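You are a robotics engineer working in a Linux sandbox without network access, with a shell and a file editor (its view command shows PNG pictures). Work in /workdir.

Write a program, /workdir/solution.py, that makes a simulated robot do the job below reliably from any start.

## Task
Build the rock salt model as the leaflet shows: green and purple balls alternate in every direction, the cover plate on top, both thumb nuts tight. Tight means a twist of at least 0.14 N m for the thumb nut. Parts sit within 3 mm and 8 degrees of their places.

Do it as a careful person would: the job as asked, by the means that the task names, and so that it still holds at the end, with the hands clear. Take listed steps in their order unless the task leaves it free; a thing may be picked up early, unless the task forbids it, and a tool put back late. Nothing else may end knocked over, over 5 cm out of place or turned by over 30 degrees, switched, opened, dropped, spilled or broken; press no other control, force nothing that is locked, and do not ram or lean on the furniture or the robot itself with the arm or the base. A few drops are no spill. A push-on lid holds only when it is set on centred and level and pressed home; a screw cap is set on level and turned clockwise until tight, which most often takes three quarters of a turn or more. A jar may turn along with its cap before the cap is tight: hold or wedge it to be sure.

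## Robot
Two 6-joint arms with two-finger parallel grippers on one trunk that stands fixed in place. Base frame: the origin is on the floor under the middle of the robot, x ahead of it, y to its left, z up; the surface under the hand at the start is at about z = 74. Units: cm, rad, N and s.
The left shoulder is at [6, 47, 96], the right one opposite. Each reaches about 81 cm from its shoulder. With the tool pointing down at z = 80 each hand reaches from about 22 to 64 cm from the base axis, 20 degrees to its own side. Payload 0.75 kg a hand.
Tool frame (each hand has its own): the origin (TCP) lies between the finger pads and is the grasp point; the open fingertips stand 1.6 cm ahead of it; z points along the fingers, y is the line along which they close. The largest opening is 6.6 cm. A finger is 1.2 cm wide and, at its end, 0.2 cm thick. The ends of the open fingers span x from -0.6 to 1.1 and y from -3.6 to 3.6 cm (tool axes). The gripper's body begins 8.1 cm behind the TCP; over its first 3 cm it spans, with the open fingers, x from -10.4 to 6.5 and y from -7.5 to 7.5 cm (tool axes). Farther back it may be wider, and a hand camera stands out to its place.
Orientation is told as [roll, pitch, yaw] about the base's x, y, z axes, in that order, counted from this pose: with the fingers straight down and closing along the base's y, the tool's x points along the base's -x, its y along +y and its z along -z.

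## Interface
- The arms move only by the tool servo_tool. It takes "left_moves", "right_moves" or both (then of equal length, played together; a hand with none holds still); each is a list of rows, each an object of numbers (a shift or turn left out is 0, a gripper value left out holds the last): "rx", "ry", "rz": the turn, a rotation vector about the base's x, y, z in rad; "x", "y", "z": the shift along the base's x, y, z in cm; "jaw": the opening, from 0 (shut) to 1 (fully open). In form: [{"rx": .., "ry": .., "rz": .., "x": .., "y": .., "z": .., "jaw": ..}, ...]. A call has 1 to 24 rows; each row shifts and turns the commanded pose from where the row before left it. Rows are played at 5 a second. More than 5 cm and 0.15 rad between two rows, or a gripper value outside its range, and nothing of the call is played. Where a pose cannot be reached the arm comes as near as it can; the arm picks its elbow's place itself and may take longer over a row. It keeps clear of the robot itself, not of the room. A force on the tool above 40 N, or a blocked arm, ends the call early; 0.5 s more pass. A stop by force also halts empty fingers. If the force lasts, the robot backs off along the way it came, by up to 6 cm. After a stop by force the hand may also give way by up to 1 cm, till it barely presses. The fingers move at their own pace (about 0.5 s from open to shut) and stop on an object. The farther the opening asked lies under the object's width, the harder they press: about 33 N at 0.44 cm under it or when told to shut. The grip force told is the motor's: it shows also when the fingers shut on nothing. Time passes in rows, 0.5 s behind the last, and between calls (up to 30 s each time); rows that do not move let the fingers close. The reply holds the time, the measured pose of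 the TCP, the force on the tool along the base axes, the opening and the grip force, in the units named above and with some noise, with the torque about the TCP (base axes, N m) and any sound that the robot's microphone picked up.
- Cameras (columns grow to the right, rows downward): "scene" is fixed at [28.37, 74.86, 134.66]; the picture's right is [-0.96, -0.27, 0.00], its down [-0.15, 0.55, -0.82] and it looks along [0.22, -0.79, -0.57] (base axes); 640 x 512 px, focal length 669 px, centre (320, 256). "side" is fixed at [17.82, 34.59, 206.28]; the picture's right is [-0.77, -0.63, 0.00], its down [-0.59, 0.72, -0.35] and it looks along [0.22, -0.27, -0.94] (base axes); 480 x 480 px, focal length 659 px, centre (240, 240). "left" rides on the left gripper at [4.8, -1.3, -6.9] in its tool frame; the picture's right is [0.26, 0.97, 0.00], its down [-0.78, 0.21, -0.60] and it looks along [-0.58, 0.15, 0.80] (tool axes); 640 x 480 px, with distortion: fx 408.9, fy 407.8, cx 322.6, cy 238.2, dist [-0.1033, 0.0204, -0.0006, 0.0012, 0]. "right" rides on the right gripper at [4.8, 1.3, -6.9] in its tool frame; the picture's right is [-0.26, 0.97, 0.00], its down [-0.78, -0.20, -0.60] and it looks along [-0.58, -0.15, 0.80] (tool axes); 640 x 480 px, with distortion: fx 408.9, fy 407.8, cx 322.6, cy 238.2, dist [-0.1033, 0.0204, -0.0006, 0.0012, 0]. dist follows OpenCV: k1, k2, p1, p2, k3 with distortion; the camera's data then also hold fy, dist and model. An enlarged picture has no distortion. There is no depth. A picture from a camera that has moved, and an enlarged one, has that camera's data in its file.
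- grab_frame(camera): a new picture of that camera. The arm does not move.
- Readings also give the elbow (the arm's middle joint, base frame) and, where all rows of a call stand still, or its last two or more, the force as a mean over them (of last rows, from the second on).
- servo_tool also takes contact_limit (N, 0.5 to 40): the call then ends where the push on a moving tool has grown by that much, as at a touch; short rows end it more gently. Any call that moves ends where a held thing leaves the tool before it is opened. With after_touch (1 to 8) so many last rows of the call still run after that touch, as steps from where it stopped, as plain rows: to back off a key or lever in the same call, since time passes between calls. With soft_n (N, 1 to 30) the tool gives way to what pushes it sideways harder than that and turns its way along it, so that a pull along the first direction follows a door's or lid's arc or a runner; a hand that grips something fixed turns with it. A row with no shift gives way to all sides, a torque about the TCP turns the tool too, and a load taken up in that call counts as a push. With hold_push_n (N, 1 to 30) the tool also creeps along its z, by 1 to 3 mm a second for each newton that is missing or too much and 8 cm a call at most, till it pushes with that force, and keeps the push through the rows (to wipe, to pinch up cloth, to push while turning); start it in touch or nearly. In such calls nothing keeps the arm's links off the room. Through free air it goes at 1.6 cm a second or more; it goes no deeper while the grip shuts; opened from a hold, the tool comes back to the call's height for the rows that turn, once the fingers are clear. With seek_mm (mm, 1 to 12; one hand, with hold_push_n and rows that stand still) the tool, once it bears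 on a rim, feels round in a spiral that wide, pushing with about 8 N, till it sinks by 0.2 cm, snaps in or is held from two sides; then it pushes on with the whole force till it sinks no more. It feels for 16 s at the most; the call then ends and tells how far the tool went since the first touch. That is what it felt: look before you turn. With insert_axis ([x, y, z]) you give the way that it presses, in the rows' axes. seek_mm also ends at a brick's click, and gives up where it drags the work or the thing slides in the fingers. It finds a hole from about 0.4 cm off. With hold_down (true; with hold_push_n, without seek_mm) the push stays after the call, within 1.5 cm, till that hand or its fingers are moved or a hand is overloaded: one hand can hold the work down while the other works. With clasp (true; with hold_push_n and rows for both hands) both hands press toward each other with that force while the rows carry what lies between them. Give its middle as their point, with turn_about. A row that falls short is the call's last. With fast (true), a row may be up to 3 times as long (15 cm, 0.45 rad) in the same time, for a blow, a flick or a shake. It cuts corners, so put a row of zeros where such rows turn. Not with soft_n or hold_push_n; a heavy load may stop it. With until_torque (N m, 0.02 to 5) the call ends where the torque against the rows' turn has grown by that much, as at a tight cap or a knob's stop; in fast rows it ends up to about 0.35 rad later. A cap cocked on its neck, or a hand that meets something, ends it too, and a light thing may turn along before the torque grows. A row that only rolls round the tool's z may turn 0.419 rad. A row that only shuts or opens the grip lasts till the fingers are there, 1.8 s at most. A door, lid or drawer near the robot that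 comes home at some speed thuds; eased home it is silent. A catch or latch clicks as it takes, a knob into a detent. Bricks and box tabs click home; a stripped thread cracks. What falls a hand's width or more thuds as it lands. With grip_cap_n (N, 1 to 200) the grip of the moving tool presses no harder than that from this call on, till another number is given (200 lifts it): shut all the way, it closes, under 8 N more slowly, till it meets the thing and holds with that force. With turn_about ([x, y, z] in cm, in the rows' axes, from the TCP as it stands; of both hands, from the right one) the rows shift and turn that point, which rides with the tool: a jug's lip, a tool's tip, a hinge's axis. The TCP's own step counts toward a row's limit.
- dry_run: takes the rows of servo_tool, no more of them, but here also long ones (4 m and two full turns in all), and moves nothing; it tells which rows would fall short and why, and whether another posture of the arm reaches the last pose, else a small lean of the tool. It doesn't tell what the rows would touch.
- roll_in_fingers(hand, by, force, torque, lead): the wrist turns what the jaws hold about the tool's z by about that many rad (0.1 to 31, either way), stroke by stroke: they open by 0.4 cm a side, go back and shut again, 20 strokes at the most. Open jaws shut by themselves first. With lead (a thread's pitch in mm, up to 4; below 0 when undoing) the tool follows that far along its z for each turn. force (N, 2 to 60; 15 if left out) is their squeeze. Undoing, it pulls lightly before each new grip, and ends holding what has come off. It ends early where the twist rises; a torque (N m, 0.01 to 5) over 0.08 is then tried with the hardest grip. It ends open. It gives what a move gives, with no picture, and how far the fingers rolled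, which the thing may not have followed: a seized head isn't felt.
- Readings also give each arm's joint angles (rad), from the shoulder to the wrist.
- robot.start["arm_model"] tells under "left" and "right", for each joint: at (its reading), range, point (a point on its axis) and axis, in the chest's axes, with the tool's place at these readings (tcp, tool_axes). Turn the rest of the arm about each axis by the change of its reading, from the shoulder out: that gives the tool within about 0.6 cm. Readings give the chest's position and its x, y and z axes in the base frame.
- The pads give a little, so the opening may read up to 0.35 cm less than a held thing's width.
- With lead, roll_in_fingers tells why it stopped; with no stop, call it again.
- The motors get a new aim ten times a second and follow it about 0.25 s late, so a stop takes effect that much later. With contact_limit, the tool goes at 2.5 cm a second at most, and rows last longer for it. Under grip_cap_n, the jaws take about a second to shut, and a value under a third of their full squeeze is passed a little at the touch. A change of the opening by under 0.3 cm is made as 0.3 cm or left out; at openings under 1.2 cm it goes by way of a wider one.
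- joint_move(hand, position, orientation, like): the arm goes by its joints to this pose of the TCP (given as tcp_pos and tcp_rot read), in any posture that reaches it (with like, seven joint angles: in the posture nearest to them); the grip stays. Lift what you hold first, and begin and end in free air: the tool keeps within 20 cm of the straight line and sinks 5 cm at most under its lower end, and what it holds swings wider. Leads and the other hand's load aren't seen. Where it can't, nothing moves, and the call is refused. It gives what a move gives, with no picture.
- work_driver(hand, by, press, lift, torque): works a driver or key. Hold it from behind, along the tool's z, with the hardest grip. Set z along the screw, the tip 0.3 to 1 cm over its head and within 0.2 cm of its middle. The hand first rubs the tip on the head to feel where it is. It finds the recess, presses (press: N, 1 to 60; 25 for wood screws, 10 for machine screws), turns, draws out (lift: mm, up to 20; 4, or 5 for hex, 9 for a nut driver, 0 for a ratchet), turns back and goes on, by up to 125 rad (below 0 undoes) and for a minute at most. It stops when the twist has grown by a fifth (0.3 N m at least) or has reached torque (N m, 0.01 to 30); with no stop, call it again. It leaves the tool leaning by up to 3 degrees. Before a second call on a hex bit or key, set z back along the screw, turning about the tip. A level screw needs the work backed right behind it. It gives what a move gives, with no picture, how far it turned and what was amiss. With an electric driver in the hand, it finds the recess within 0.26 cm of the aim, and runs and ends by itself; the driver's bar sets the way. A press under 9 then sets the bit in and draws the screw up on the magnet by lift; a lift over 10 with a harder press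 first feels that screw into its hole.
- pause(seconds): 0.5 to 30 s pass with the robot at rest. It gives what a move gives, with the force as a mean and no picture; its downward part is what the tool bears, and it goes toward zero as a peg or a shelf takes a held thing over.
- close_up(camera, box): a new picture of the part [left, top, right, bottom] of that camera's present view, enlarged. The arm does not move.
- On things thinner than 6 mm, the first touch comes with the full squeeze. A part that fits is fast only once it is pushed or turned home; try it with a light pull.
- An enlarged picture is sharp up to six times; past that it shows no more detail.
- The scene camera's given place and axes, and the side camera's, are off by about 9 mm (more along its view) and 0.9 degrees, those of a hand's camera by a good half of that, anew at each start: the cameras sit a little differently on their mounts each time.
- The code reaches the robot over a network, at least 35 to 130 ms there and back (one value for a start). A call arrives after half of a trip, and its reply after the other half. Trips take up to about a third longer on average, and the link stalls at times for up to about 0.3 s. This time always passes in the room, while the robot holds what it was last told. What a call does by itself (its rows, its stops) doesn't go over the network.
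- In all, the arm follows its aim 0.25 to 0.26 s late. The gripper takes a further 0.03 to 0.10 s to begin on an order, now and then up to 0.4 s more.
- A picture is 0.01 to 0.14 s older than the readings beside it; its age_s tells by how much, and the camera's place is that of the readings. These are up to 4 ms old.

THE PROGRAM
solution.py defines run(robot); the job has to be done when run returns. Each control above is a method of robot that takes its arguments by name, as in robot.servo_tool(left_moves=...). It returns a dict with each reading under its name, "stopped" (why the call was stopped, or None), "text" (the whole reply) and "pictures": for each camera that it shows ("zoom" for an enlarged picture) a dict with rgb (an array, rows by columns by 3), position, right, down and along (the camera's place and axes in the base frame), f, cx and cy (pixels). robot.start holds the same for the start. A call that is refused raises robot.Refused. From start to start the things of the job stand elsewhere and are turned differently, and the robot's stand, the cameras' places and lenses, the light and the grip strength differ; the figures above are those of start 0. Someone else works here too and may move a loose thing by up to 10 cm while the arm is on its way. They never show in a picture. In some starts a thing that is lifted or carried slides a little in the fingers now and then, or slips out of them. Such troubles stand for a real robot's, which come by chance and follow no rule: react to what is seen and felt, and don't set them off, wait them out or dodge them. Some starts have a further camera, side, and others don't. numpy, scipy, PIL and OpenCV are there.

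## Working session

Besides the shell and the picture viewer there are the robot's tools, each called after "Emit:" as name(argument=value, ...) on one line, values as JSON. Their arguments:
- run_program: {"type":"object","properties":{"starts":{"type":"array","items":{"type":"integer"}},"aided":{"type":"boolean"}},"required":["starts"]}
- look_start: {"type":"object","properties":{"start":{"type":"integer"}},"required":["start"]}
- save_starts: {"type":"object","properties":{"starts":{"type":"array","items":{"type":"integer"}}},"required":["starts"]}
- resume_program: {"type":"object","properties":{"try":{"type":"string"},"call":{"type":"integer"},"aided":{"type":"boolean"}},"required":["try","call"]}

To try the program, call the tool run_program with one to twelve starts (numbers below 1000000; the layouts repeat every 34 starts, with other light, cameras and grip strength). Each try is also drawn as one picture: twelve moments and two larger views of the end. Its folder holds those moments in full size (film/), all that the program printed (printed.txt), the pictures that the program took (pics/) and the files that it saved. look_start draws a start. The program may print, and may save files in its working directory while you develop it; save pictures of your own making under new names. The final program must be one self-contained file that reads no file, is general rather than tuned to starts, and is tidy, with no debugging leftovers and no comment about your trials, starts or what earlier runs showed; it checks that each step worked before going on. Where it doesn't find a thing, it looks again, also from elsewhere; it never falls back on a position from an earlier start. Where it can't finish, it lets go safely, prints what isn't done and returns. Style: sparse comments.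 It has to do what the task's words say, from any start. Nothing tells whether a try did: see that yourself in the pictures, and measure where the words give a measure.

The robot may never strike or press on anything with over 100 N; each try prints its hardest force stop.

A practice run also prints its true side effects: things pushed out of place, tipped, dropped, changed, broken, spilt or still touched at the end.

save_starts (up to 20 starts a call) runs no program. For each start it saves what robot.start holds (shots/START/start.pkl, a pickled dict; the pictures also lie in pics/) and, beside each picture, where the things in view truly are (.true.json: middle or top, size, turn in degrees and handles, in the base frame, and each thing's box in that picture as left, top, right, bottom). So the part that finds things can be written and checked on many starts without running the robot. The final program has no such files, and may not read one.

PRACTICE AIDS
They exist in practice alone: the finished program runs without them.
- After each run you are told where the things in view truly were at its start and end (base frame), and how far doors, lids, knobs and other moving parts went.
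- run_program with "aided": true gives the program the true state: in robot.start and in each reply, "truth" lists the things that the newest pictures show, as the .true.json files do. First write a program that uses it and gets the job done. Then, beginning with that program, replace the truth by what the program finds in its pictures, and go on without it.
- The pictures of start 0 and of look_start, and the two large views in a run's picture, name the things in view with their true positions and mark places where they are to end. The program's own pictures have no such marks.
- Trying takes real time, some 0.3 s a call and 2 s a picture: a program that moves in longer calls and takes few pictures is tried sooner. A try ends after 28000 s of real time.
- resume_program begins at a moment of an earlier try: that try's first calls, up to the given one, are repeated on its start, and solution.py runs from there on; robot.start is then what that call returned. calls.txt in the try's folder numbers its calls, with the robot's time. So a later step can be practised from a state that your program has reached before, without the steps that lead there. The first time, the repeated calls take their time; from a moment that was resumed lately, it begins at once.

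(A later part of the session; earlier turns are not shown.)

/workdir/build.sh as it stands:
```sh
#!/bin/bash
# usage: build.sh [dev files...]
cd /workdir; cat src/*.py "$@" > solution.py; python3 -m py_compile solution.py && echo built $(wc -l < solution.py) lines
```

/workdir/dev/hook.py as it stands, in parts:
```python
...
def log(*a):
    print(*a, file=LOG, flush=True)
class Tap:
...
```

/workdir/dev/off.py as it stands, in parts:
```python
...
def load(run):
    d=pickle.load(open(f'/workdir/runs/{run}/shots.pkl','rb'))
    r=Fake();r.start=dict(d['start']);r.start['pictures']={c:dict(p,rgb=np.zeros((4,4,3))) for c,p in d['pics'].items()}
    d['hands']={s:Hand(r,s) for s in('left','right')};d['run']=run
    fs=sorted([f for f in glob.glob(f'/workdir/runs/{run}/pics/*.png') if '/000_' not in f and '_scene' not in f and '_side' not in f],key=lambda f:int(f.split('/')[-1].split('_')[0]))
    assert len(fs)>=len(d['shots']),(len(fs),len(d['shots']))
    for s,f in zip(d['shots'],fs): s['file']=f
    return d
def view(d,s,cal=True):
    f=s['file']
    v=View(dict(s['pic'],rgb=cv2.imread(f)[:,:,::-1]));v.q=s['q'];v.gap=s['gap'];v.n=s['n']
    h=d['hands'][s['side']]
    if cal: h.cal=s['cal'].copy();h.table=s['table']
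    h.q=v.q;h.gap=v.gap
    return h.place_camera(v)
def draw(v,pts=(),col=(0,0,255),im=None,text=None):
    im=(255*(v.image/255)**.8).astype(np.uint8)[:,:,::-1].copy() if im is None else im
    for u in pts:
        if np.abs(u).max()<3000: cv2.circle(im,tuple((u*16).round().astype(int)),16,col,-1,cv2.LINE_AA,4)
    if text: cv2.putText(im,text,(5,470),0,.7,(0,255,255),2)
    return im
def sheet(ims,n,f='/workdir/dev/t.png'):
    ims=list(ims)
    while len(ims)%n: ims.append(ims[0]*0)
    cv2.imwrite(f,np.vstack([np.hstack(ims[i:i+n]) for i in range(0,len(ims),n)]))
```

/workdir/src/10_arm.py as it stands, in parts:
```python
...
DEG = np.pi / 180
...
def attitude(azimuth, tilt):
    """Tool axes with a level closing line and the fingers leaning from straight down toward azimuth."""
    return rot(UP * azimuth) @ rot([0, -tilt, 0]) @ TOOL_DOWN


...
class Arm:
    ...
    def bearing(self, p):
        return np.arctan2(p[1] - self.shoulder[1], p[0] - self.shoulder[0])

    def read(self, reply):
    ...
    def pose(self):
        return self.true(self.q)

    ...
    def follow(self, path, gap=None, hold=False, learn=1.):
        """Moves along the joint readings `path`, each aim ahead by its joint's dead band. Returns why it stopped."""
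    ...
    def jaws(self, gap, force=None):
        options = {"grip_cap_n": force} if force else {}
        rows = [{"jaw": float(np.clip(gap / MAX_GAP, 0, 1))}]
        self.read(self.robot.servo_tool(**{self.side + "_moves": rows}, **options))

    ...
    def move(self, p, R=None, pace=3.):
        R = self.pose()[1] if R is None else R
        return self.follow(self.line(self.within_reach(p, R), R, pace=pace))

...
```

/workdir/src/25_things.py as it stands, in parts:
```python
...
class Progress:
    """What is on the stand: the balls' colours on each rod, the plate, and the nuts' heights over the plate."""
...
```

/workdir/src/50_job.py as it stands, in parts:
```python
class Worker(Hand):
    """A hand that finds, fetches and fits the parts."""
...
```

```bash
cd /workdir; ls runs | tail -8; ls runs/023_start0; wc -l runs/023*/log.txt; n=$(grep -n "plan thumb" runs/023_start0/log.txt | head -1 | cut -d: -f1); tail -n +$n runs/023_start0/log.txt | cut -c1-190 | head -90
```

```text
019_start7
020_start7
021_start7
022_start7
023_start0
023_start10
023_start16
023_start3
calls.txt
film
film.png
log.txt
pics
printed.txt
shots.pkl
solution.py
  224 runs/023_start0/log.txt
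  211 runs/023_start10/log.txt
  209 runs/023_start16/log.txt
  392 runs/023_start3/log.txt
 1036 total
  #386 r plan thumb nut (1, 1) [ 66.76 -30.45  76.4 ] (-29,39) (47,39)
  #388 r locate True [ 66.69 -30.33  76.5 ] T[67.2, -31.0, 75.5] y108 t0
  #392 r locate True [ 66.66 -30.23  76.45] T[67.2, -31.0, 75.5] y108 t0
  #394 r pick True [-0.04 -0.22 -0.02] gap 1.98
  #398 r sight_load True grip [0.8  0.04 1.26] lean [0.24 2.97] q 0.96 gap 1.98 at [ 2.08  1.75 14.35] T[53.7, 2.9, 89.2] y-170 t2
  #398 r sight_stand True q 0.97 [50.74  1.42 75.76  0.01]
  #406 r sight_load True grip [0.75 0.04 1.24] lean [-0.2   0.15] q 0.94 gap 1.98 at [ 1.61  1.72 14.02] T[53.2, 2.8, 88.9] y-170 t1
  #406 r sight_stand True q 0.91 [50.73  1.45 75.77  0.01]
  #409 r sight_load True grip [0.74 0.04 1.26] lean [-4.64  3.4 ] q 0.93 gap 1.98 at [ 1.64  1.71 13.28] T[53.2, 2.8, 88.2] y-171 t5
  #415 r sight_load True grip [0.78 0.04 1.26] lean [ 0.29 -0.93] q 0.90 gap 1.98 at [ 1.61  1.65 14.13] T[53.3, 2.8, 89.0] y-170 t2
  #415 r sight_stand True q 0.85 [50.71  1.42 75.76  0.01]
  #418 r sight_load True grip [0.79 0.04 1.25] lean [-0.6   0.69] q 0.92 gap 1.98 at [ 1.58  1.6  12.98] T[53.2, 2.7, 87.9] y-169 t0
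  #420 r thread (True, array([-0.1 , -0.08, -0.47]))
#421 l tighten ((1, 1), 31)
  #423 l sight_nut True q 0.89 h 1.974 miss [0.14 0.13 0.71] twist -0.04 17.7 T[53.2, 2.7, 87.9] y-169 t0 | T[51.5, 1.0, 86.3] y0 t0
  #428 l sight_nut True q 0.84 h 1.925 miss [-0.18 -0.07 -0.14] twist -0.04 17.7 T[53.2, 2.7, 87.9] y-169 t0 | T[51.5, 1.0, 86.3] y0 t0
  #433 l sight_nut True q 0.84 h 1.932 miss [-0.06 -0.14 -0.21] twist 0.07 8.4 T[53.2, 2.7, 87.9] y106 t0 | T[51.5, 1.0, 86.3] y0 t0
  #438 l sight_nut True q 0.77 h 1.913 miss [-0.17 -0.23 -0.04] twist 0.08 9.5 T[53.2, 2.9, 87.9] y18 t0 | T[51.6, 1.2, 86.3] y2 t0
  #443 l sight_nut True q 0.85 h 1.905 miss [-0.09 -0.11  0.09] twist 0.08 9.1 T[53.3, 3.0, 87.8] y-72 t0 | T[51.6, 1.2, 86.3] y3 t0
  #448 l sight_nut True q 0.84 h 1.877 miss [-0.06 -0.11  0.01] twist 0.07 9.8 T[53.3, 3.1, 87.8] y-161 t0 | T[51.6, 1.3, 86.3] y3 t0
  #453 l sight_nut True q 0.86 h 1.858 miss [-0.04  0.03 -0.08] twist 0.07 10.5 T[53.3, 3.1, 87.8] y110 t0 | T[51.6, 1.3, 86.3] y3 t0
  #458 l sight_nut True q 0.81 h 1.834 miss [-0.09 -0.1   0.03] twist 0.12 10.2 T[53.3, 3.2, 87.8] y23 t0 | T[51.7, 1.4, 86.3] y4 t0
  #463 l sight_nut True q 0.84 h 1.820 miss [-0.01  0.04 -0.05] twist 0.10 10.4 T[53.3, 3.2, 87.8] y-60 t0 | T[51.7, 1.4, 86.3] y4 t0
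  #468 l sight_nut True q 0.85 h 1.803 miss [ 0.02 -0.05  0.08] twist 0.06 9.4 T[53.3, 3.3, 87.7] y-144 t0 | T[51.7, 1.5, 86.3] y5 t0
  #473 l sight_nut True q 0.85 h 1.773 miss [-0.06 -0.35 -0.1 ] twist 0.04 8.8 T[53.4, 3.7, 87.7] y128 t0 | T[51.9, 1.8, 86.3] y7 t0
  #475 l sight_nut True q 0.87 h 1.783 miss [ 0.   -0.01  0.05] twist 0.04 8.8 T[53.4, 3.7, 87.7] y128 t0 | T[51.9, 1.8, 86.3] y7 t0
  #480 l sight_nut True q 0.91 h 1.759 miss [-0.09 -0.2   0.07] twist 0.07 9.2 T[53.4, 3.9, 87.7] y38 t0 | T[52.0, 1.9, 86.3] y9 t0
  #485 l sight_nut True q 0.88 h 1.728 miss [-0.02 -0.15  0.08] twist 0.05 9.3 T[53.4, 4.1, 87.7] y-52 t0 | T[52.1, 2.1, 86.3] y10 t0
  #490 l sight_nut True q 0.87 h 1.676 miss [-0.01 -0.15 -0.08] twist 0.05 9.3 T[53.5, 4.3, 87.7] y-141 t0 | T[52.1, 2.3, 86.3] y12 t0
  #495 l sight_nut True q 0.88 h 1.671 miss [ 0.05 -0.17 -0.04] twist 0.05 10.2 T[53.5, 4.6, 87.6] y130 t0 | T[52.2, 2.5, 86.3] y14 t0
  #500 l sight_nut True q 0.91 h 1.653 miss [ 0.06 -0.35  0.03] twist 0.12 9.7 T[53.5, 5.0, 87.6] y39 t0 | T[52.4, 2.9, 86.3] y17 t0
  #502 l sight_nut True q 0.91 h 1.652 miss [-0.02  0.05  0.01] twist 0.12 9.7 T[53.5, 5.0, 87.6] y39 t0 | T[52.4, 2.9, 86.3] y17 t0
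  #507 l sight_nut True q 0.87 h 1.615 miss [-0.04 -0.14  0.03] twist 0.06 8.8 T[53.5, 5.1, 87.6] y-50 t0 | T[52.4, 3.0, 86.3] y18 t0
  #512 l sight_nut True q 0.91 h 1.607 miss [-0.05 -0.19  0.09] twist 0.12 8.9 T[53.6, 5.4, 87.6] y-140 t0 | T[52.5, 3.2, 86.3] y20 t0
  #517 l sight_nut True q 0.81 h 1.571 miss [ 0.07 -0.16  0.04] twist 0.08 8.5 T[53.6, 5.5, 87.6] y130 t0 | T[52.5, 3.3, 86.3] y21 t0
  #522 l sight_nut True q 0.84 h 1.536 miss [ 0.14 -0.19 -0.05] twist 0.10 9.3 T[53.6, 5.7, 87.5] y40 t0 | T[52.6, 3.5, 86.3] y23 t0
  #527 l sight_nut True q 0.91 h 1.507 miss [ 0.02 -0.27  0.04] twist 0.04 9.9 T[53.5, 6.0, 87.5] y-50 t0 | T[52.7, 3.7, 86.3] y25 t0
  #532 l sight_nut True q 0.84 h 1.508 miss [-0.06 -0.2   0.07] twist 0.12 8.8 T[53.5, 6.2, 87.5] y-139 t0 | T[52.7, 3.9, 86.3] y26 t0
  #537 l sight_nut True q 0.80 h 1.485 miss [-0.02 -0.19  0.08] twist 0.11 9.3 T[53.5, 6.3, 87.5] y130 t0 | T[52.8, 4.0, 86.3] y27 t0
  #542 l sight_nut True q 0.81 h 1.467 miss [ 0.02 -0.09  0.01] twist 0.11 9.2 T[53.5, 6.4, 87.5] y40 t0 | T[52.8, 4.1, 86.3] y28 t0
  #547 l sight_nut True q 0.83 h 1.441 miss [ 0.05 -0.17 -0.11] twist 0.08 8.8 T[53.5, 6.6, 87.4] y-50 t0 | T[52.8, 4.3, 86.3] y29 t0
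  #552 l sight_nut True q 0.86 h 1.448 miss [-0.01 -0.33 -0.06] twist 0.20 32.7 T[53.5, 6.9, 87.4] y-141 t0 | T[52.9, 4.6, 86.3] y30 t0
  #557 l sight_nut True q 0.81 h 1.426 miss [-0.08 -0.16  0.  ] twist 0.24 33.0 T[53.5, 6.9, 87.4] y-165 t0 | T[52.9, 4.6, 86.3] y30 t0
  #562 l sight_nut True q 0.83 h 1.422 miss [-0.07  0.07  0.04] twist 0.18 32.6 T[53.6, 7.0, 87.4] y-167 t0 | T[52.9, 4.7, 86.3] y30 t0
  #567 l sight_nut True q 0.80 h 1.419 miss [-0.07 -0.03  0.05] twist 0.19 33.1 T[53.6, 7.0, 87.4] y-168 t0 | T[52.9, 4.7, 86.3] y30 t0
  #572 l sight_nut True q 0.87 h 1.443 miss [ 0.07  0.05 -0.01] twist 0.18 32.7 T[53.6, 7.0, 87.4] y-169 t0 | T[52.9, 4.7, 86.3] y30 t0
  #576 l tighten (0.27, 32.8, 'T[53.6, 7.0, 87.4] y-170 t0')
#577 r scan 
  #579 r plan thumb nut (-1, -1) [ 62.65 -18.4   76.33] (-9,27) (47,27)
  #581 r locate True [ 62.58 -18.23  76.48] T[63.2, -18.9, 75.5] y108 t0
  #585 r locate True [ 62.56 -18.2   76.45] T[63.2, -18.9, 75.5] y108 t0
  #587 r pick True [-0.12 -0.04  0.11] gap 1.98
  #590 r sight_load True grip [0.29 0.04 0.73] lean [1.05 1.72] q 0.94 gap 1.98 at [-0.96 -1.17 15.99] T[50.6, -0.1, 90.8] y165 t2
  #590 r sight_stand False q 0.22 [50.71  1.42 75.76  0.01]
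#590 r scan 
#596 r scan 
#602 r scan 
END 618 973.5 168
```

```bash
cd /workdir; for s in 10 16; do echo == $s; n=$(grep -n "plan thumb" runs/023_start$s/log.txt | head -1 | cut -d: -f1); tail -n +$n runs/023_start$s/log.txt | cut -c1-180 | head -48; done
```

```text
== 10
  #371 r plan thumb nut (1, 1) [ 63.78 -17.11  76.46] (10,39) (46,40)
  #373 r locate True [ 63.7  -17.1   76.45] T[64.0, -16.9, 75.5] y90 t0
  #378 r locate True [ 63.72 -17.11  76.4 ] T[64.0, -16.9, 75.5] y90 t0
  #380 r pick True [-0.07 -0.1   0.01] gap 1.97
  #383 r sight_load True grip [0.12 0.05 0.84] lean [-0.25  0.78] q 0.87 gap 1.97 at [ 2.03  1.74 15.11] T[53.6, 2.9, 90.0] y126 t1
  #383 r sight_stand True q 0.92 [51.39  0.76 75.88  0.01]
  #390 r sight_load True grip [0.09 0.04 0.81] lean [0.49 0.19] q 0.90 gap 1.97 at [ 1.57  1.63 14.2 ] T[53.2, 2.8, 89.1] y126 t1
  #390 r sight_stand True q 0.87 [51.38  0.74 75.88  0.  ]
  #393 r sight_load True grip [0.09 0.04 0.81] lean [-0.16  1.22] q 0.92 gap 1.97 at [ 1.59  1.75 13.44] T[53.2, 2.9, 88.4] y126 t1
  #399 r sight_load True grip [0.09 0.04 0.82] lean [0.1  0.31] q 0.92 gap 1.97 at [ 1.6   1.64 14.05] T[53.2, 2.8, 89.0] y126 t1
  #399 r sight_stand True q 0.84 [51.38  0.75 75.88  0.  ]
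  #402 r sight_load True grip [0.08 0.03 0.81] lean [0.05 0.23] q 0.88 gap 1.97 at [ 1.6   1.61 13.25] T[53.2, 2.7, 88.2] y126 t1
  #409 r sight_load True grip [0.11 0.06 0.82] lean [-0.27 -0.34] q 0.90 gap 1.97 at [ 1.55  1.66 13.96] T[53.2, 2.8, 88.9] y126 t1
  #409 r sight_stand True q 0.86 [51.37  0.75 75.88  0.  ]
  #412 r sight_load True grip [0.08 0.04 0.8 ] lean [-1.16  1.17] q 0.94 gap 1.97 at [ 1.66  1.78 13.45] T[53.2, 2.9, 88.4] y125 t1
  #419 r sight_load True grip [0.08 0.04 0.8 ] lean [-0.06 -0.35] q 0.87 gap 1.97 at [ 1.63  1.62 14.08] T[53.3, 2.7, 89.0] y125 t1
  #419 r sight_stand True q 0.93 [51.39  0.75 75.86 -0.  ]
  #422 r sight_load True grip [0.07 0.03 0.82] lean [-1.16  1.05] q 0.87 gap 1.97 at [ 1.64  1.7  13.28] T[53.3, 2.8, 88.2] y125 t1
  #431 r sight_load True grip [0.06 0.03 0.82] lean [0.38 0.62] q 0.89 gap 1.97 at [ 1.6   1.63 13.94] T[53.2, 2.8, 88.9] y125 t1
  #431 r sight_stand True q 0.89 [51.4   0.74 75.88 -0.  ]
  #434 r sight_load True grip [0.06 0.03 0.8 ] lean [0.17 1.89] q 0.95 gap 1.97 at [ 1.61  1.73 13.33] T[53.2, 2.8, 88.3] y125 t1
  #440 r sight_load True grip [0.06 0.04 0.82] lean [ 0.36 -0.01] q 0.89 gap 1.97 at [ 1.64  1.69 14.23] T[53.3, 2.8, 89.2] y125 t1
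  #440 r sight_stand True q 0.90 [51.4   0.76 75.87 -0.  ]
  #443 r sight_load True grip [-0.05  0.02  1.02] lean [-1.75  3.12] q 0.84 gap 1.97 at [ 1.79  1.89 13.27] T[53.3, 2.8, 88.3] y124 t2
  #451 r sight_load True grip [-0.05  0.04  1.01] lean [-0.12 -0.14] q 0.84 gap 1.97 at [ 1.6   1.64 14.16] T[53.1, 2.6, 89.2] y124 t1
  #451 r sight_stand True q 0.87 [51.41  0.75 75.84 -0.  ]
  #454 r sight_load True grip [-0.04  0.03  0.98] lean [0.46 0.61] q 0.90 gap 1.97 at [ 1.61  1.71 12.92] T[53.2, 2.7, 87.9] y124 t0
  #456 r thread (True, array([-0.06,  0.03, -0.53]))
#457 l tighten ((1, 1), 31)
  #459 l sight_nut True q 0.76 h 1.942 miss [0.29 0.4  0.98] twist 0.03 20.1 T[53.2, 2.7, 87.9] y124 t0 | T[51.5, 1.0, 86.3] y0 t0
  #463 l sight_nut True q 0.90 h 1.915 miss [-0.25 -0.19 -0.27] twist 0.03 20.1 T[53.2, 2.7, 87.9] y124 t0 | T[51.5, 1.0, 86.3] y0 t0
  #465 l sight_nut True q 0.86 h 1.914 miss [-0.17 -0.08 -0.11] twist 0.03 20.1 T[53.2, 2.7, 87.9] y124 t0 | T[51.5, 1.0, 86.3] y0 t0
  #469 TEXT ['heard: thud']
  #470 l sight_nut False q 0.40 h 1.914 miss [-0.11 -0.09  0.07] twist 0.08 9.2 T[64.1, -4.1, 75.5] y90 t0 | T[51.5, 1.0, 86.3] y0 t0
  #472 l sight_nut False q 0.34 h 1.914 miss [0.07 0.02 2.34] twist 0.08 9.2 T[64.1, -4.1, 75.5] y90 t0 | T[51.5, 1.0, 86.3] y0 t0
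#472 l scan 
  #476 l find_stand [48.87 -1.28 75.95 -0.04]
  #478 l sight_nut False q 0.34 h 1.914 miss [0.15 0.28 1.94] twist 0.08 9.2 T[64.1, -4.1, 75.5] y90 t0 | T[51.5, 1.0, 86.3] y0 t0
#478 l scan 
  #482 l find_stand [48.88 -1.26 75.95 -0.04]
  #484 l sight_nut False q 0.25 h 1.914 miss [0.22 0.3  1.95] twist 0.08 9.2 T[64.1, -4.1, 75.5] y90 t0 | T[51.5, 1.0, 86.3] y0 t0
#484 l scan 
  #488 l find_stand [48.87 -1.29 75.93 -0.04]
END 490 709.8 155
== 16
  #393 r plan thumb nut (1, 1) [ 60.82 -19.87  76.36] (-9,42) (47,42)
  #395 r locate True [ 60.71 -19.84  76.37] T[61.1, -21.6, 75.5] y92 t0
  #400 r locate True [ 60.64 -19.8   76.3 ] T[61.1, -21.6, 75.5] y92 t0
  #402 STOP stopped in row 5 (right hand): the held thing left the tool; the commanded pose is now the measured one
  #402 r pick True [-0.14 -0.06  0.08] gap 0.00
  #404 r sight_load False grip [0.07 0.   0.92] lean [0.69 1.4 ] q 0.93 gap 0.00 at [ 2.03  1.78 14.51] T[60.5, -8.8, 75.5] y92 t0
  #404 r thread (False, array([-0.14, -0.06,  0.08]))
#404 r scan 
  #406 r plan thumb nut (1, 1) [ 60.35 -19.43  76.25] (-9,42) (47,42)
  #408 r locate True [ 60.2  -19.39  76.36] T[60.6, -21.1, 75.5] y92 t0
  #414 r locate True [ 60.19 -19.33  76.3 ] T[60.6, -21.1, 75.5] y92 t0
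  #416 r pick True [-0.02  0.01  0.17] gap 1.98
  #419 r sight_load True grip [0.33 0.03 0.93] lean [-0.69  1.21] q 0.90 gap 1.98 at [ 2.06  1.7  14.78] T[53.8, 2.8, 89.6] y149 t1
  #419 r sight_stand True q 0.93 [50.8   2.42 75.78  0.02]
  #429 r sight_load True grip [0.33 0.03 0.93] lean [-0.01  0.09] q 0.89 gap 1.98 at [ 1.74  1.68 14.12] T[53.5, 2.8, 89.0] y149 t1
  #429 r sight_stand True q 0.96 [50.79  2.44 75.78  0.02]
  #432 r sight_load True grip [0.31 0.03 0.93] lean [-0.85  1.16] q 0.87 gap 1.98 at [ 1.87  1.76 13.56] T[53.6, 2.9, 88.5] y149 t1
  #439 r sight_load True grip [0.31 0.03 0.93] lean [-0.13  0.36] q 0.92 gap 1.98 at [ 1.67  1.62 14.08] T[53.4, 2.8, 89.0] y149 t1
  #439 r sight_stand True q 0.91 [50.78  2.42 75.75  0.02]
  #442 r sight_load True grip [0.3  0.04 0.93] lean [0.09 0.34] q 0.87 gap 1.98 at [ 1.85  1.81 13.56] T[53.6, 2.9, 88.5] y149 t1
  #452 r sight_load True grip [0.32 0.03 0.93] lean [-0.07  0.17] q 0.89 gap 1.98 at [ 1.68  1.65 14.07] T[53.5, 2.7, 89.0] y149 t1
  #452 r sight_stand True q 0.91 [50.76  2.46 75.75  0.02]
  #455 r sight_load True grip [0.28 0.03 0.95] lean [-4.23  4.29] q 0.83 gap 1.98 at [ 1.75  1.78 13.47] T[53.4, 2.9, 88.4] y149 t6
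  #464 r sight_load True grip [0.28 0.02 0.97] lean [-0.23  0.21] q 0.91 gap 1.98 at [ 1.69  1.65 13.99] T[53.4, 2.8, 89.0] y149 t0
  #464 r sight_stand True q 0.89 [50.78  2.45 75.74  0.01]
  #467 r sight_load True grip [0.2  0.02 1.18] lean [-4.93  6.41] q 0.72 gap 1.98 at [ 1.81  2.   13.35] T[53.4, 2.9, 88.4] y150 t3
  #476 r sight_load True grip [0.25 0.04 0.96] lean [ 2.66 -2.45] q 0.94 gap 1.98 at [ 1.59  1.46 14.18] T[53.2, 2.6, 89.0] y150 t3
  #476 r sight_stand True q 0.58 [51.45  2.88 75.72 -0.01]
  #484 r sight_load True grip [0.25 0.04 0.96] lean [-0.14 -0.  ] q 0.94 gap 1.98 at [ 1.72  1.6  14.04] T[54.2, 3.1, 89.0] y150 t1
  #484 r sight_stand True q 0.85 [50.77  2.42 75.74  0.02]
  #490 r sight_load True grip [0.26 0.05 0.98] lean [-0.27 -0.31] q 0.89 gap 1.98 at [ 1.68  1.58 14.01] T[53.4, 2.6, 89.0] y150 t1
  #490 r sight_stand True q 0.87 [50.75  2.44 75.72  0.01]
  #493 r sight_load True grip [0.19 0.04 1.09] lean [-1.67  1.55] q 0.92 gap 1.98 at [ 1.77  1.82 13.36] T[53.4, 2.8, 88.4] y150 t2
  #500 r sight_load True grip [0.2  0.04 1.11] lean [0.04 0.07] q 0.97 gap 1.98 at [ 1.76  1.66 13.96] T[53.4, 2.7, 89.0] y150 t0
  #500 r sight_stand True q 0.94 [50.71  2.37 75.66  0.01]
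  #507 r sight_load True grip [0.2  0.03 1.07] lean [-0.13  0.11] q 0.97 gap 1.98 at [ 1.77  1.54 14.06] T[53.4, 2.5, 89.0] y150 t1
  #507 r sight_stand True q 0.81 [50.72  2.43 75.7   0.01]
  #518 r sight_load True grip [0.21 0.05 1.08] lean [0.25 0.38] q 0.95 gap 1.98 at [ 1.62  1.64 13.77] T[53.3, 2.8, 88.9] y150 t0
  #518 r sight_stand True q 0.64 [50.44  2.   75.71  0.01]
END 527 748.9 150
```

```bash
cd /workdir; for s in 3; do echo == $s; n=$(grep -n "plan thumb" runs/023_start$s/log.txt | head -1 | cut -d: -f1); tail -n +$n runs/023_start$s/log.txt | cut -c1-180 | sed -e 's/sight_nut True//' | awk 'NR<14 || (NR>30 && NR<48) || (NR>75 && NR<135 && NR%2==0)'; done
```

```text
== 3
  #419 r plan thumb nut (1, 1) [ 65.02 -25.8   76.37] (-10,39) (44,39)
  #421 r locate True [ 65.01 -25.71  76.39] T[64.4, -24.3, 75.5] y83 t0
  #428 r locate True [ 64.96 -25.69  76.34] T[64.4, -24.3, 75.5] y83 t0
  #430 r pick True [0.01 0.07 0.02] gap 2.01
  #433 r sight_load True grip [0.3  0.03 0.73] lean [-0.24  1.8 ] q 0.92 gap 2.01 at [ 2.06  1.5  14.89] T[53.7, 2.6, 89.8] y138 t1
  #433 r sight_stand True q 0.89 [52.72 -0.34 75.71 -0.02]
  #445 r sight_load True grip [0.3  0.03 0.71] lean [-0.26  0.2 ] q 0.88 gap 2.01 at [ 1.72  1.64 14.02] T[53.4, 2.8, 88.9] y139 t1
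  #445 r sight_stand True q 0.90 [52.75 -0.33 75.7  -0.03]
  #448 r sight_load True grip [ 0.53 -0.    0.81] lean [-4.09  4.17] q 0.87 gap 2.01 at [ 1.52  1.6  13.04] T[53.2, 2.7, 87.9] y145 t0
  #450 r thread (True, array([-0.16, -0.08, -0.41]))
#451 l tighten ((1, 1), 31)
  #453 l  q 0.90 h 1.993 miss [0.15 0.22 0.98] twist 0.01 19.2 T[53.2, 2.7, 87.9] y145 t0 | T[51.5, 1.0, 86.3] y0 t0
  #460 l  q 0.84 h 1.931 miss [-0.1  -0.02 -0.23] twist 0.01 19.2 T[53.2, 2.7, 87.9] y145 t0 | T[51.5, 1.0, 86.3] y0 t0
  #550 l  q 0.91 h 1.600 miss [ 0.01 -0.08 -0.08] twist 0.06 9.7 T[53.2, 2.9, 87.5] y-7 t0 | T[51.6, 1.1, 86.3] y2 t0
  #555 l  q 0.85 h 1.576 miss [-0.  -0.1  0.1] twist 0.09 9.0 T[53.3, 3.0, 87.5] y-97 t0 | T[51.6, 1.2, 86.3] y2 t0
  #560 l  q 0.83 h 1.564 miss [0.01 0.17 0.11] twist 0.06 8.4 T[53.3, 3.0, 87.5] y172 t0 | T[51.6, 1.2, 86.3] y2 t0
  #565 l  q 0.84 h 1.539 miss [ 0.06 -0.11  0.03] twist 0.13 9.2 T[53.3, 3.0, 87.5] y82 t0 | T[51.6, 1.2, 86.3] y2 t0
  #570 l  q 0.88 h 1.520 miss [ 0.04 -0.13  0.01] twist 0.08 9.1 T[53.3, 3.0, 87.5] y-8 t0 | T[51.6, 1.2, 86.3] y2 t0
  #575 l  q 0.88 h 1.511 miss [ 0.09 -0.02 -0.1 ] twist 0.04 9.5 T[53.3, 3.0, 87.4] y-97 t0 | T[51.6, 1.2, 86.3] y2 t0
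  #580 l  q 0.87 h 1.477 miss [-0.02  0.03  0.06] twist 0.12 9.3 T[53.3, 3.1, 87.4] y176 t0 | T[51.7, 1.3, 86.3] y2 t0
  #585 l  q 0.84 h 1.465 miss [ 0.05 -0.2   0.02] twist 0.08 8.8 T[53.3, 3.1, 87.4] y149 t0 | T[51.7, 1.3, 86.3] y2 t0
  #590 l  q 0.88 h 1.471 miss [0.07 0.   0.02] twist 0.06 10.3 T[53.3, 3.1, 87.4] y143 t0 | T[51.7, 1.3, 86.3] y2 t0
  #595 l  q 0.95 h 1.485 miss [ 0.12 -0.08  0.07] twist 0.08 9.5 T[53.3, 3.1, 87.4] y143 t0 | T[51.7, 1.3, 86.3] y2 t0
  #600 l  q 0.88 h 1.470 miss [ 0.03  0.11 -0.11] twist 0.09 9.6 T[53.3, 3.1, 87.4] y142 t0 | T[51.7, 1.3, 86.3] y2 t0
  #605 l  q 0.89 h 1.483 miss [-0.03 -0.14  0.09] twist 0.13 8.8 T[53.3, 3.1, 87.4] y142 t0 | T[51.7, 1.3, 86.3] y2 t0
  #610 l  q 0.86 h 1.464 miss [ 0.03 -0.09 -0.04] twist 0.13 9.2 T[53.3, 3.1, 87.4] y141 t0 | T[51.7, 1.3, 86.3] y2 t0
  #615 l  q 0.85 h 1.481 miss [ 0.14 -0.04  0.02] twist 0.16 9.5 T[53.3, 3.1, 87.4] y141 t0 | T[51.7, 1.3, 86.3] y2 t0
  #620 l  q 0.87 h 1.485 miss [ 0.07 -0.02 -0.07] twist 0.09 9.1 T[53.3, 3.1, 87.4] y141 t0 | T[51.7, 1.3, 86.3] y2 t0
  #625 l  q 0.87 h 1.482 miss [ 0.   -0.01  0.06] twist 0.12 9.4 T[53.3, 3.1, 87.4] y140 t0 | T[51.7, 1.3, 86.3] y2 t0
  #630 l  q 0.88 h 1.464 miss [-0.05  0.05 -0.  ] twist 0.12 9.6 T[53.3, 3.1, 87.4] y140 t0 | T[51.7, 1.3, 86.3] y2 t0
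  #735 r sight_stand True q 0.89 [52.97  0.05 75.69  0.01]
  #740 r thread (True, array([-0.06, -0.1 , -0.42]))
  #742 r  q 0.74 h 1.891 miss [-0.07  0.05  2.19] twist 0.07 18.8 T[50.1, -0.4, 87.9] y101 t0 | T[51.7, 1.3, 86.3] y2 t0
  #749 r sight_nut False q 0.51 h 1.904 miss [-0.01  0.06 -0.28] twist 0.07 18.8 T[50.1, -0.4, 87.9] y101 t0 | T[51.7, 1.3, 86.3] y2 t0
  #755 r  q 0.61 h 1.902 miss [-0.1  -0.23 -0.31] twist 0.07 18.8 T[50.1, -0.4, 87.9] y101 t0 | T[51.7, 1.3, 86.3] y2 t0
  #759 r  q 0.77 h 1.893 miss [0.01 0.24 2.11] twist 0.07 18.8 T[50.1, -0.4, 87.9] y101 t0 | T[51.7, 1.3, 86.3] y2 t0
  #768 r  q 0.57 h 1.890 miss [-0.28 -0.02 -0.12] twist 0.08 9.5 T[50.1, -0.4, 87.9] y16 t0 | T[51.7, 1.3, 86.3] y2 t0
  #778 r  q 0.59 h 1.844 miss [0.07 0.13 0.02] twist 0.09 9.1 T[50.1, -0.4, 87.8] y-164 t0 | T[51.7, 1.3, 86.3] y2 t0
  #788 r  q 0.55 h 1.807 miss [-0.01 -0.09 -0.03] twist 0.08 9.3 T[50.1, -0.4, 87.8] y15 t0 | T[51.7, 1.3, 86.3] y2 t0
  #795 r  q 0.78 h 1.760 miss [-0.27  0.05  2.12] twist 0.09 9.1 T[50.1, -0.4, 87.8] y-74 t0 | T[51.7, 1.3, 86.3] y2 t0
  #803 r sight_nut False q 0.49 h 1.786 miss [-0.02 -0.09 -0.27] twist 0.09 9.1 T[50.1, -0.4, 87.8] y-74 t0 | T[51.7, 1.3, 86.3] y2 t0
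  #809 r sight_nut False q 0.53 h 1.777 miss [-0.24 -0.17 -0.36] twist 0.09 9.1 T[50.1, -0.4, 87.8] y-74 t0 | T[51.7, 1.3, 86.3] y2 t0
  #815 r  q 0.57 h 1.783 miss [-0.07 -0.09 -0.24] twist 0.09 9.1 T[50.1, -0.4, 87.8] y-74 t0 | T[51.7, 1.3, 86.3] y2 t0
  #822 r  q 0.71 h 1.754 miss [-0.03  0.17  2.06] twist 0.08 9.1 T[50.1, -0.4, 87.8] y-163 t0 | T[51.7, 1.3, 86.3] y2 t0
  #828 r  q 0.74 h 1.756 miss [0.16 0.13 2.3 ] twist 0.08 9.1 T[50.1, -0.4, 87.8] y-163 t0 | T[51.7, 1.3, 86.3] y2 t0
  #839 r sight_nut False q 0.47 h 1.772 miss [ 0.01  0.07 -0.17] twist 0.13 9.0 T[50.1, -0.4, 87.7] y106 t0 | T[51.7, 1.3, 86.3] y2 t0
  #845 r  q 0.55 h 1.747 miss [ 0.04  0.02 -0.28] twist 0.13 9.0 T[50.1, -0.4, 87.7] y106 t0 | T[51.7, 1.3, 86.3] y2 t0
  #852 r  q 0.72 h 1.722 miss [0.01 0.08 2.16] twist 0.10 8.5 T[50.1, -0.4, 87.7] y16 t0 | T[51.7, 1.3, 86.3] y2 t0
  #860 r  q 0.81 h 1.705 miss [-0.09 -0.05  2.16] twist 0.10 8.5 T[50.1, -0.4, 87.7] y16 t0 | T[51.7, 1.3, 86.3] y2 t0
  #868 r  q 0.74 h 1.722 miss [0.28 0.21 2.42] twist 0.10 8.5 T[50.1, -0.4, 87.7] y16 t0 | T[51.7, 1.3, 86.3] y2 t0
  #875 r  q 0.78 h 1.717 miss [0.15 0.1  2.27] twist 0.10 8.5 T[50.1, -0.4, 87.7] y16 t0 | T[51.7, 1.3, 86.3] y2 t0
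  #884 r  q 0.74 h 1.714 miss [ 0.1  -0.02  2.32] twist 0.10 8.5 T[50.1, -0.4, 87.7] y16 t0 | T[51.7, 1.3, 86.3] y2 t0
  #891 r  q 0.75 h 1.714 miss [-0.03  0.19  2.4 ] twist 0.10 8.5 T[50.1, -0.4, 87.7] y16 t0 | T[51.7, 1.3, 86.3] y2 t0
  #897 r sight_nut False q 0.49 h 1.726 miss [ 0.   -0.03 -0.41] twist 0.10 8.5 T[50.1, -0.4, 87.7] y16 t0 | T[51.7, 1.3, 86.3] y2 t0
  #904 r sight_nut False q 0.51 h 1.717 miss [-0.   -0.35 -0.65] twist 0.10 8.5 T[50.1, -0.4, 87.7] y16 t0 | T[51.7, 1.3, 86.3] y2 t0
  #913 r  q 0.63 h 1.733 miss [ 0.14 -0.24 -0.42] twist 0.10 8.5 T[50.1, -0.4, 87.7] y16 t0 | T[51.7, 1.3, 86.3] y2 t0
  #917 r  q 0.79 h 1.724 miss [0.06 0.13 2.33] twist 0.10 8.5 T[50.1, -0.4, 87.7] y16 t0 | T[51.7, 1.3, 86.3] y2 t0
  #928 r sight_nut False q 0.48 h 1.732 miss [-0.13 -0.01  0.06] twist 0.07 9.2 T[50.1, -0.4, 87.7] y-75 t0 | T[51.7, 1.3, 86.3] y2 t0
  #934 r  q 0.56 h 1.712 miss [-0.16 -0.07 -0.43] twist 0.07 9.2 T[50.1, -0.4, 87.7] y-75 t0 | T[51.7, 1.3, 86.3] y2 t0
  #938 r  q 0.81 h 1.703 miss [0.2  0.03 2.65] twist 0.07 9.2 T[50.1, -0.4, 87.7] y-75 t0 | T[51.7, 1.3, 86.3] y2 t0
```

```bash
cd /workdir; cat runs/023_start10/printed.txt | tail -5; sed -n '463,471p' runs/023_start10/calls.txt | cut -c1-220; ls runs/023_start10/pics | grep -E '^(1[3-5][0-9])_' | head -60 | tr '\n' ' '; ls runs/023_start10/film; python3 - <<'E'
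import pickle
d=pickle.load(open('/workdir/runs/023_start10/shots.pkl','rb'))
for i,s in enumerate(d['shots']):
    if 455<s['n']<490:
        t=s['truth']; t=t['things'] if isinstance(t,dict) else t
        print(i,s['n'],[(x['name'],x['centre'],x['yaw'],x['tilt']) for x in t if 'nut' in x['name']])
E
```

```text
Not finished: a thumb nut isn't seen on its rod.
463 669.3 s grab_frame
464 670.8 s servo_tool
465 670.9 s grab_frame
466 672.6 s servo_tool
467 676.3 s servo_tool
468 677.3 s servo_tool
469 681.2 s servo_tool
470 681.3 s grab_frame
471 683.4 s servo_tool
130_left.json 130_left.png 136_left.json 136_left.png 138_left.json 138_left.png 144_left.json 144_left.png 149_left.json 149_left.png 155_left.json 155_left.png 158_left.json 158_left.png 00_0s.png
01_27s.png
02_65s.png
03_91s.png
04_131s.png
05_165s.png
06_237s.png
07_297s.png
08_408s.png
09_504s.png
10_661s.png
11_710s.png
142 459 [('thumb nut', [64.1, -4.0, 75.5], 90.0, 0), ('thumb nut', [53.2, 2.7, 87.9], 124.0, 0)]
143 463 [('thumb nut', [64.1, -4.0, 75.5], 90.0, 0), ('thumb nut', [53.2, 2.7, 87.9], 124.0, 0)]
144 465 [('thumb nut', [64.1, -4.0, 75.5], 90.0, 0), ('thumb nut', [53.2, 2.7, 87.9], 124.0, 0)]
145 470 [('thumb nut', [64.1, -4.1, 75.5], 90.0, 0), ('thumb nut', [64.1, -7.8, 75.5], -146.0, 0)]
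146 472 [('thumb nut', [64.1, -4.1, 75.5], 90.0, 0), ('thumb nut', [64.1, -7.8, 75.5], -146.0, 0)]
147 474 [('thumb nut', [64.1, -4.1, 75.5], 90.0, 0), ('thumb nut', [64.1, -7.8, 75.5], -146.0, 0)]
148 476 [('thumb nut', [64.1, -4.1, 75.5], 90.0, 0), ('thumb nut', [64.1, -7.8, 75.5], -146.0, 0)]
149 478 [('thumb nut', [64.1, -4.1, 75.5], 90.0, 0), ('thumb nut', [64.1, -7.8, 75.5], -146.0, 0)]
150 480 [('thumb nut', [64.1, -4.1, 75.5], 90.0, 0), ('thumb nut', [64.1, -7.8, 75.5], -146.0, 0)]
151 482 [('thumb nut', [64.1, -4.1, 75.5], 90.0, 0), ('thumb nut', [64.1, -7.8, 75.5], -146.0, 0)]
152 484 [('thumb nut', [64.1, -4.1, 75.5], 90.0, 0), ('thumb nut', [64.1, -7.8, 75.5], -146.0, 0)]
153 486 [('thumb nut', [64.1, -4.1, 75.5], 90.0, 0), ('thumb nut', [64.1, -7.8, 75.5], -146.0, 0)]
154 488 [('thumb nut', [64.1, -4.1, 75.5], 90.0, 0), ('thumb nut', [64.1, -7.8, 75.5], -146.0, 0)]
```

View /workdir/runs/023_start10/film.png

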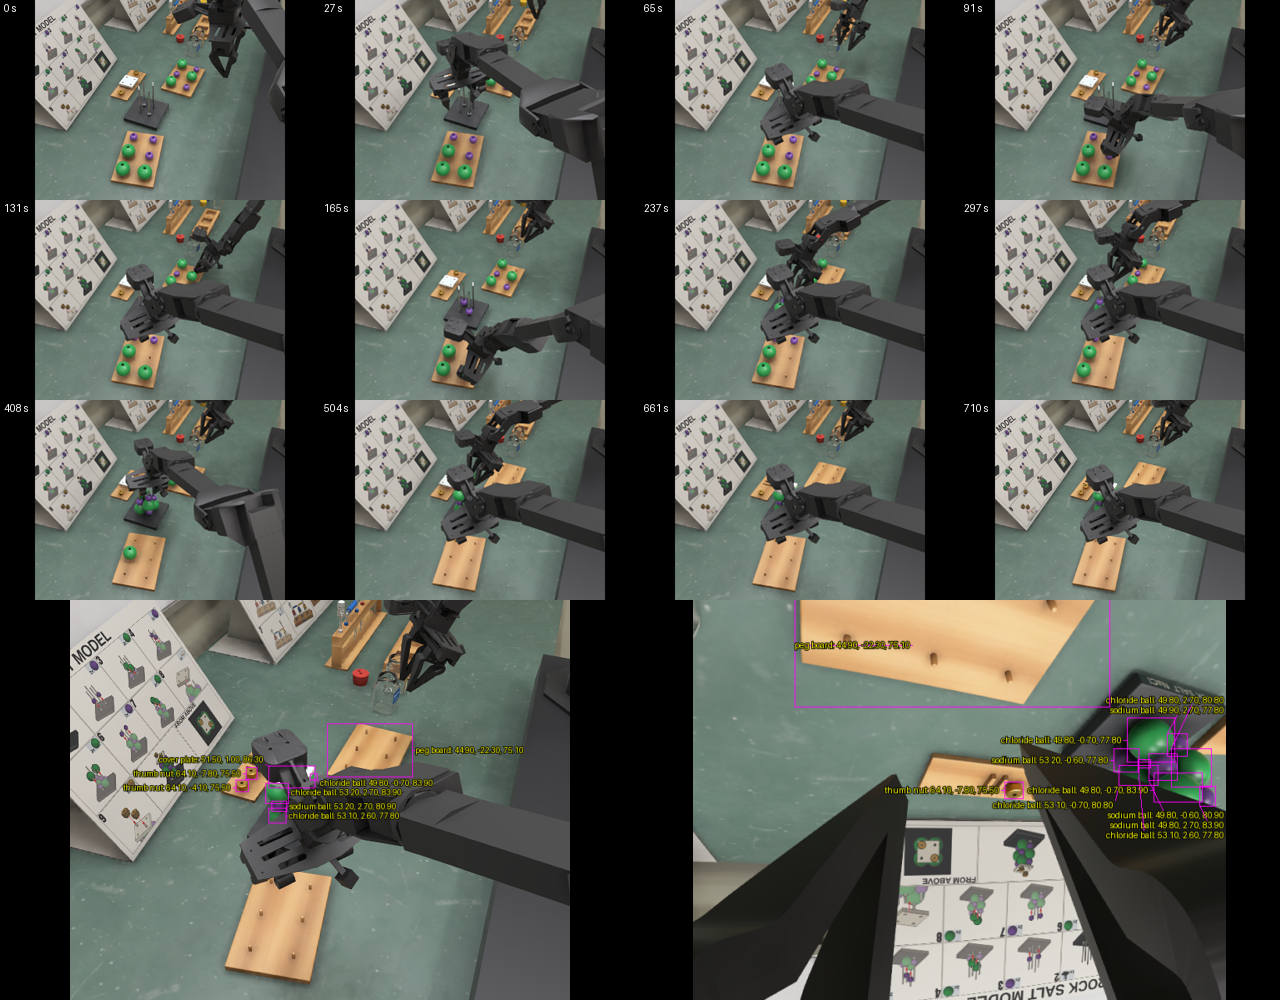

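```bash
cd /workdir; python3 - <<'E'
exec(open('dev/off.py').read())
d=load('023_start10')
ims=[]
for i in (143,144,145,146):
    s=d['shots'][i]; v=view(d,s); ims.append(draw(v,text=str(s['n'])))
sheet([cv2.resize(i,None,fx=.8,fy=.8) for i in ims],2)
E
head -c 600 runs/023_start10/calls.txt; for s in 0 3 10 16; do grep -c . runs/023_start$s/log.txt; grep -E "STOP|TEXT|False" runs/023_start$s/log.txt | grep -v sight_nut | cut -c1-150 | head -20; done
```

```text
1 0.1 s grab_frame
2 3.4 s servo_tool
3 3.5 s grab_frame
4 5.0 s servo_tool
5 5.1 s grab_frame
6 8.4 s servo_tool
7 8.6 s grab_frame
8 11.7 s servo_tool
9 11.8 s grab_frame
10 15.7 s servo_tool
11 15.8 s grab_frame
12 21.3 s servo_tool
13 22.8 s servo_tool
14 22.9 s grab_frame
15 27.0 s servo_tool
16 27.2 s grab_frame
17 28.8 s servo_tool
18 28.9 s grab_frame
19 30.1 s servo_tool
20 30.3 s grab_frame
21 32.4 s servo_tool
22 32.6 s grab_frame
23 34.5 s servo_tool
24 34.6 s grab_frame
25 37.4 s servo_tool
26 37.5 s grab_frame
27 42.1 s servo_tool
28 42.2 s grab_frame
29 45.4 s servo_tool
30 45.6224
  #590 r sight_stand False q 0.22 [50.71  1.42 75.76  0.01]
392
  #694 r locate False [ 68.16 -12.74  75.37] T[65.9, -11.6, 75.5] y83 t0
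  #694 r pick False [-0.16 -0.08 -0.41] gap 3.59
  #714 r locate False [ 67.39 -12.99  75.41] T[65.9, -11.6, 75.5] y83 t0
  #716 r locate False [ 67.39 -12.99  75.41] T[65.9, -11.6, 75.5] y83 t0
  #716 r pick False [0.15 0.1  0.56] gap 3.59
211
  #76 TEXT ['heard: thud']
  #101 TEXT ['heard: thud']
  #112 l locate False [40.23 22.02 77.46] T[41.9, 23.9, 77.2] y-79 t0
  #469 TEXT ['heard: thud']
209
  #104 TEXT ['heard: thud']
  #402 STOP stopped in row 5 (right hand): the held thing left the tool; the commanded pose is now the measured one
  #404 r sight_load False grip [0.07 0.   0.92] lean [0.69 1.4 ] q 0.93 gap 0.00 at [ 2.03  1.78 14.51] T[60.5, -8.8, 75.5] y92 t0
  #404 r thread (False, array([-0.14, -0.06,  0.08]))
```

View /workdir/dev/t.png

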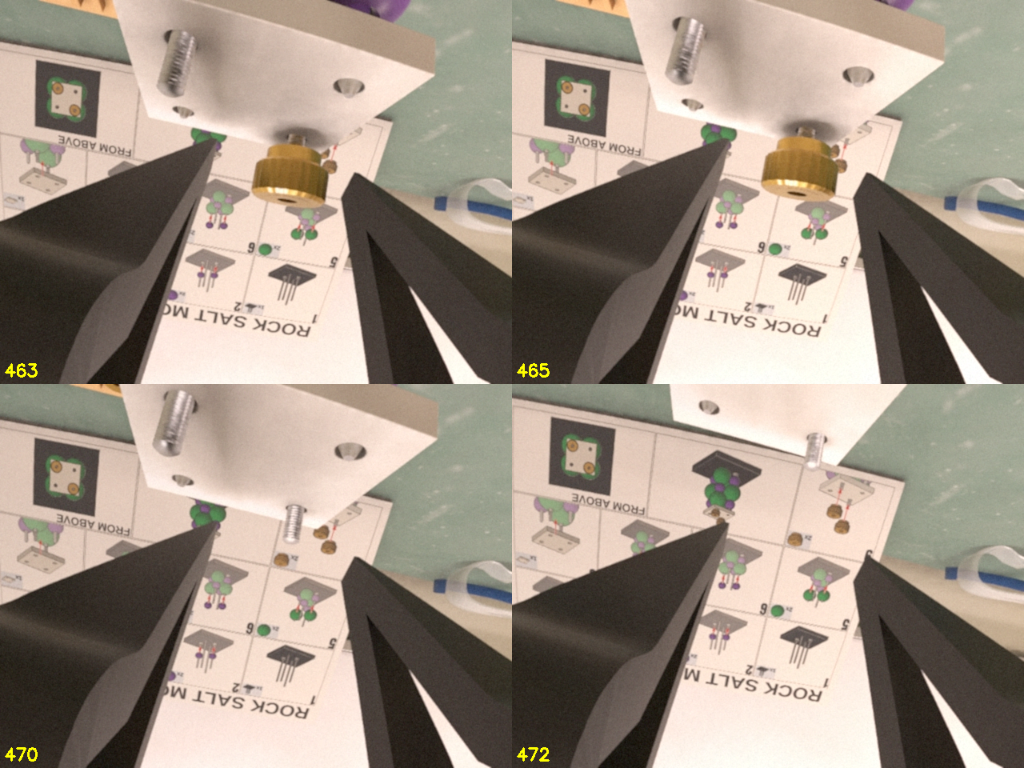

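```bash
cd /workdir; cat > dev/e8.py <<'E'

def run(robot):
    robot = Tap(robot)
    progress = Progress()
    for side in ("left", "right"):
        h = Worker(robot, side, progress)
        h.jaws(0, 200); g = h.reply[side + '_grip_force']; h.jaws(6.6)
        log(side, 'grip', g)
        home = h.pose()
        c = np.array([51.5, h.sign * 4., 96.])
        for name, p, R in [('board', np.array([45, h.sign * 22., 92.]), attitude(0, .4)), ('stand', c, attitude(h.bearing(c), 30 * DEG)), ('swing', c, attitude(h.bearing(c) + h.sign * 40 * DEG, 43 * DEG))]:
            h.move(p, R)
            q0 = h.q.copy()
            for ramp in ((1, 1, .7, .45, .25, .1, 0), (1, 1, .5, 0)):
                got = []
                for s in (1, -1):
                    way = s * np.array([1, 1, -1, 1, 1, 1])
                    h.follow([q0 + way * .04 * k for k in ramp], hold=True, learn=0)
                    got.append(h.q.copy())
                log(' ', name, len(ramp), np.round((got[0] - got[1]) / 2 * [1, 1, -1, 1, 1, 1] * 1e3, 1))
        h.move(*home)
E
./build.sh dev/hook.py dev/e8.py
```

```text
built 1345 lines
```

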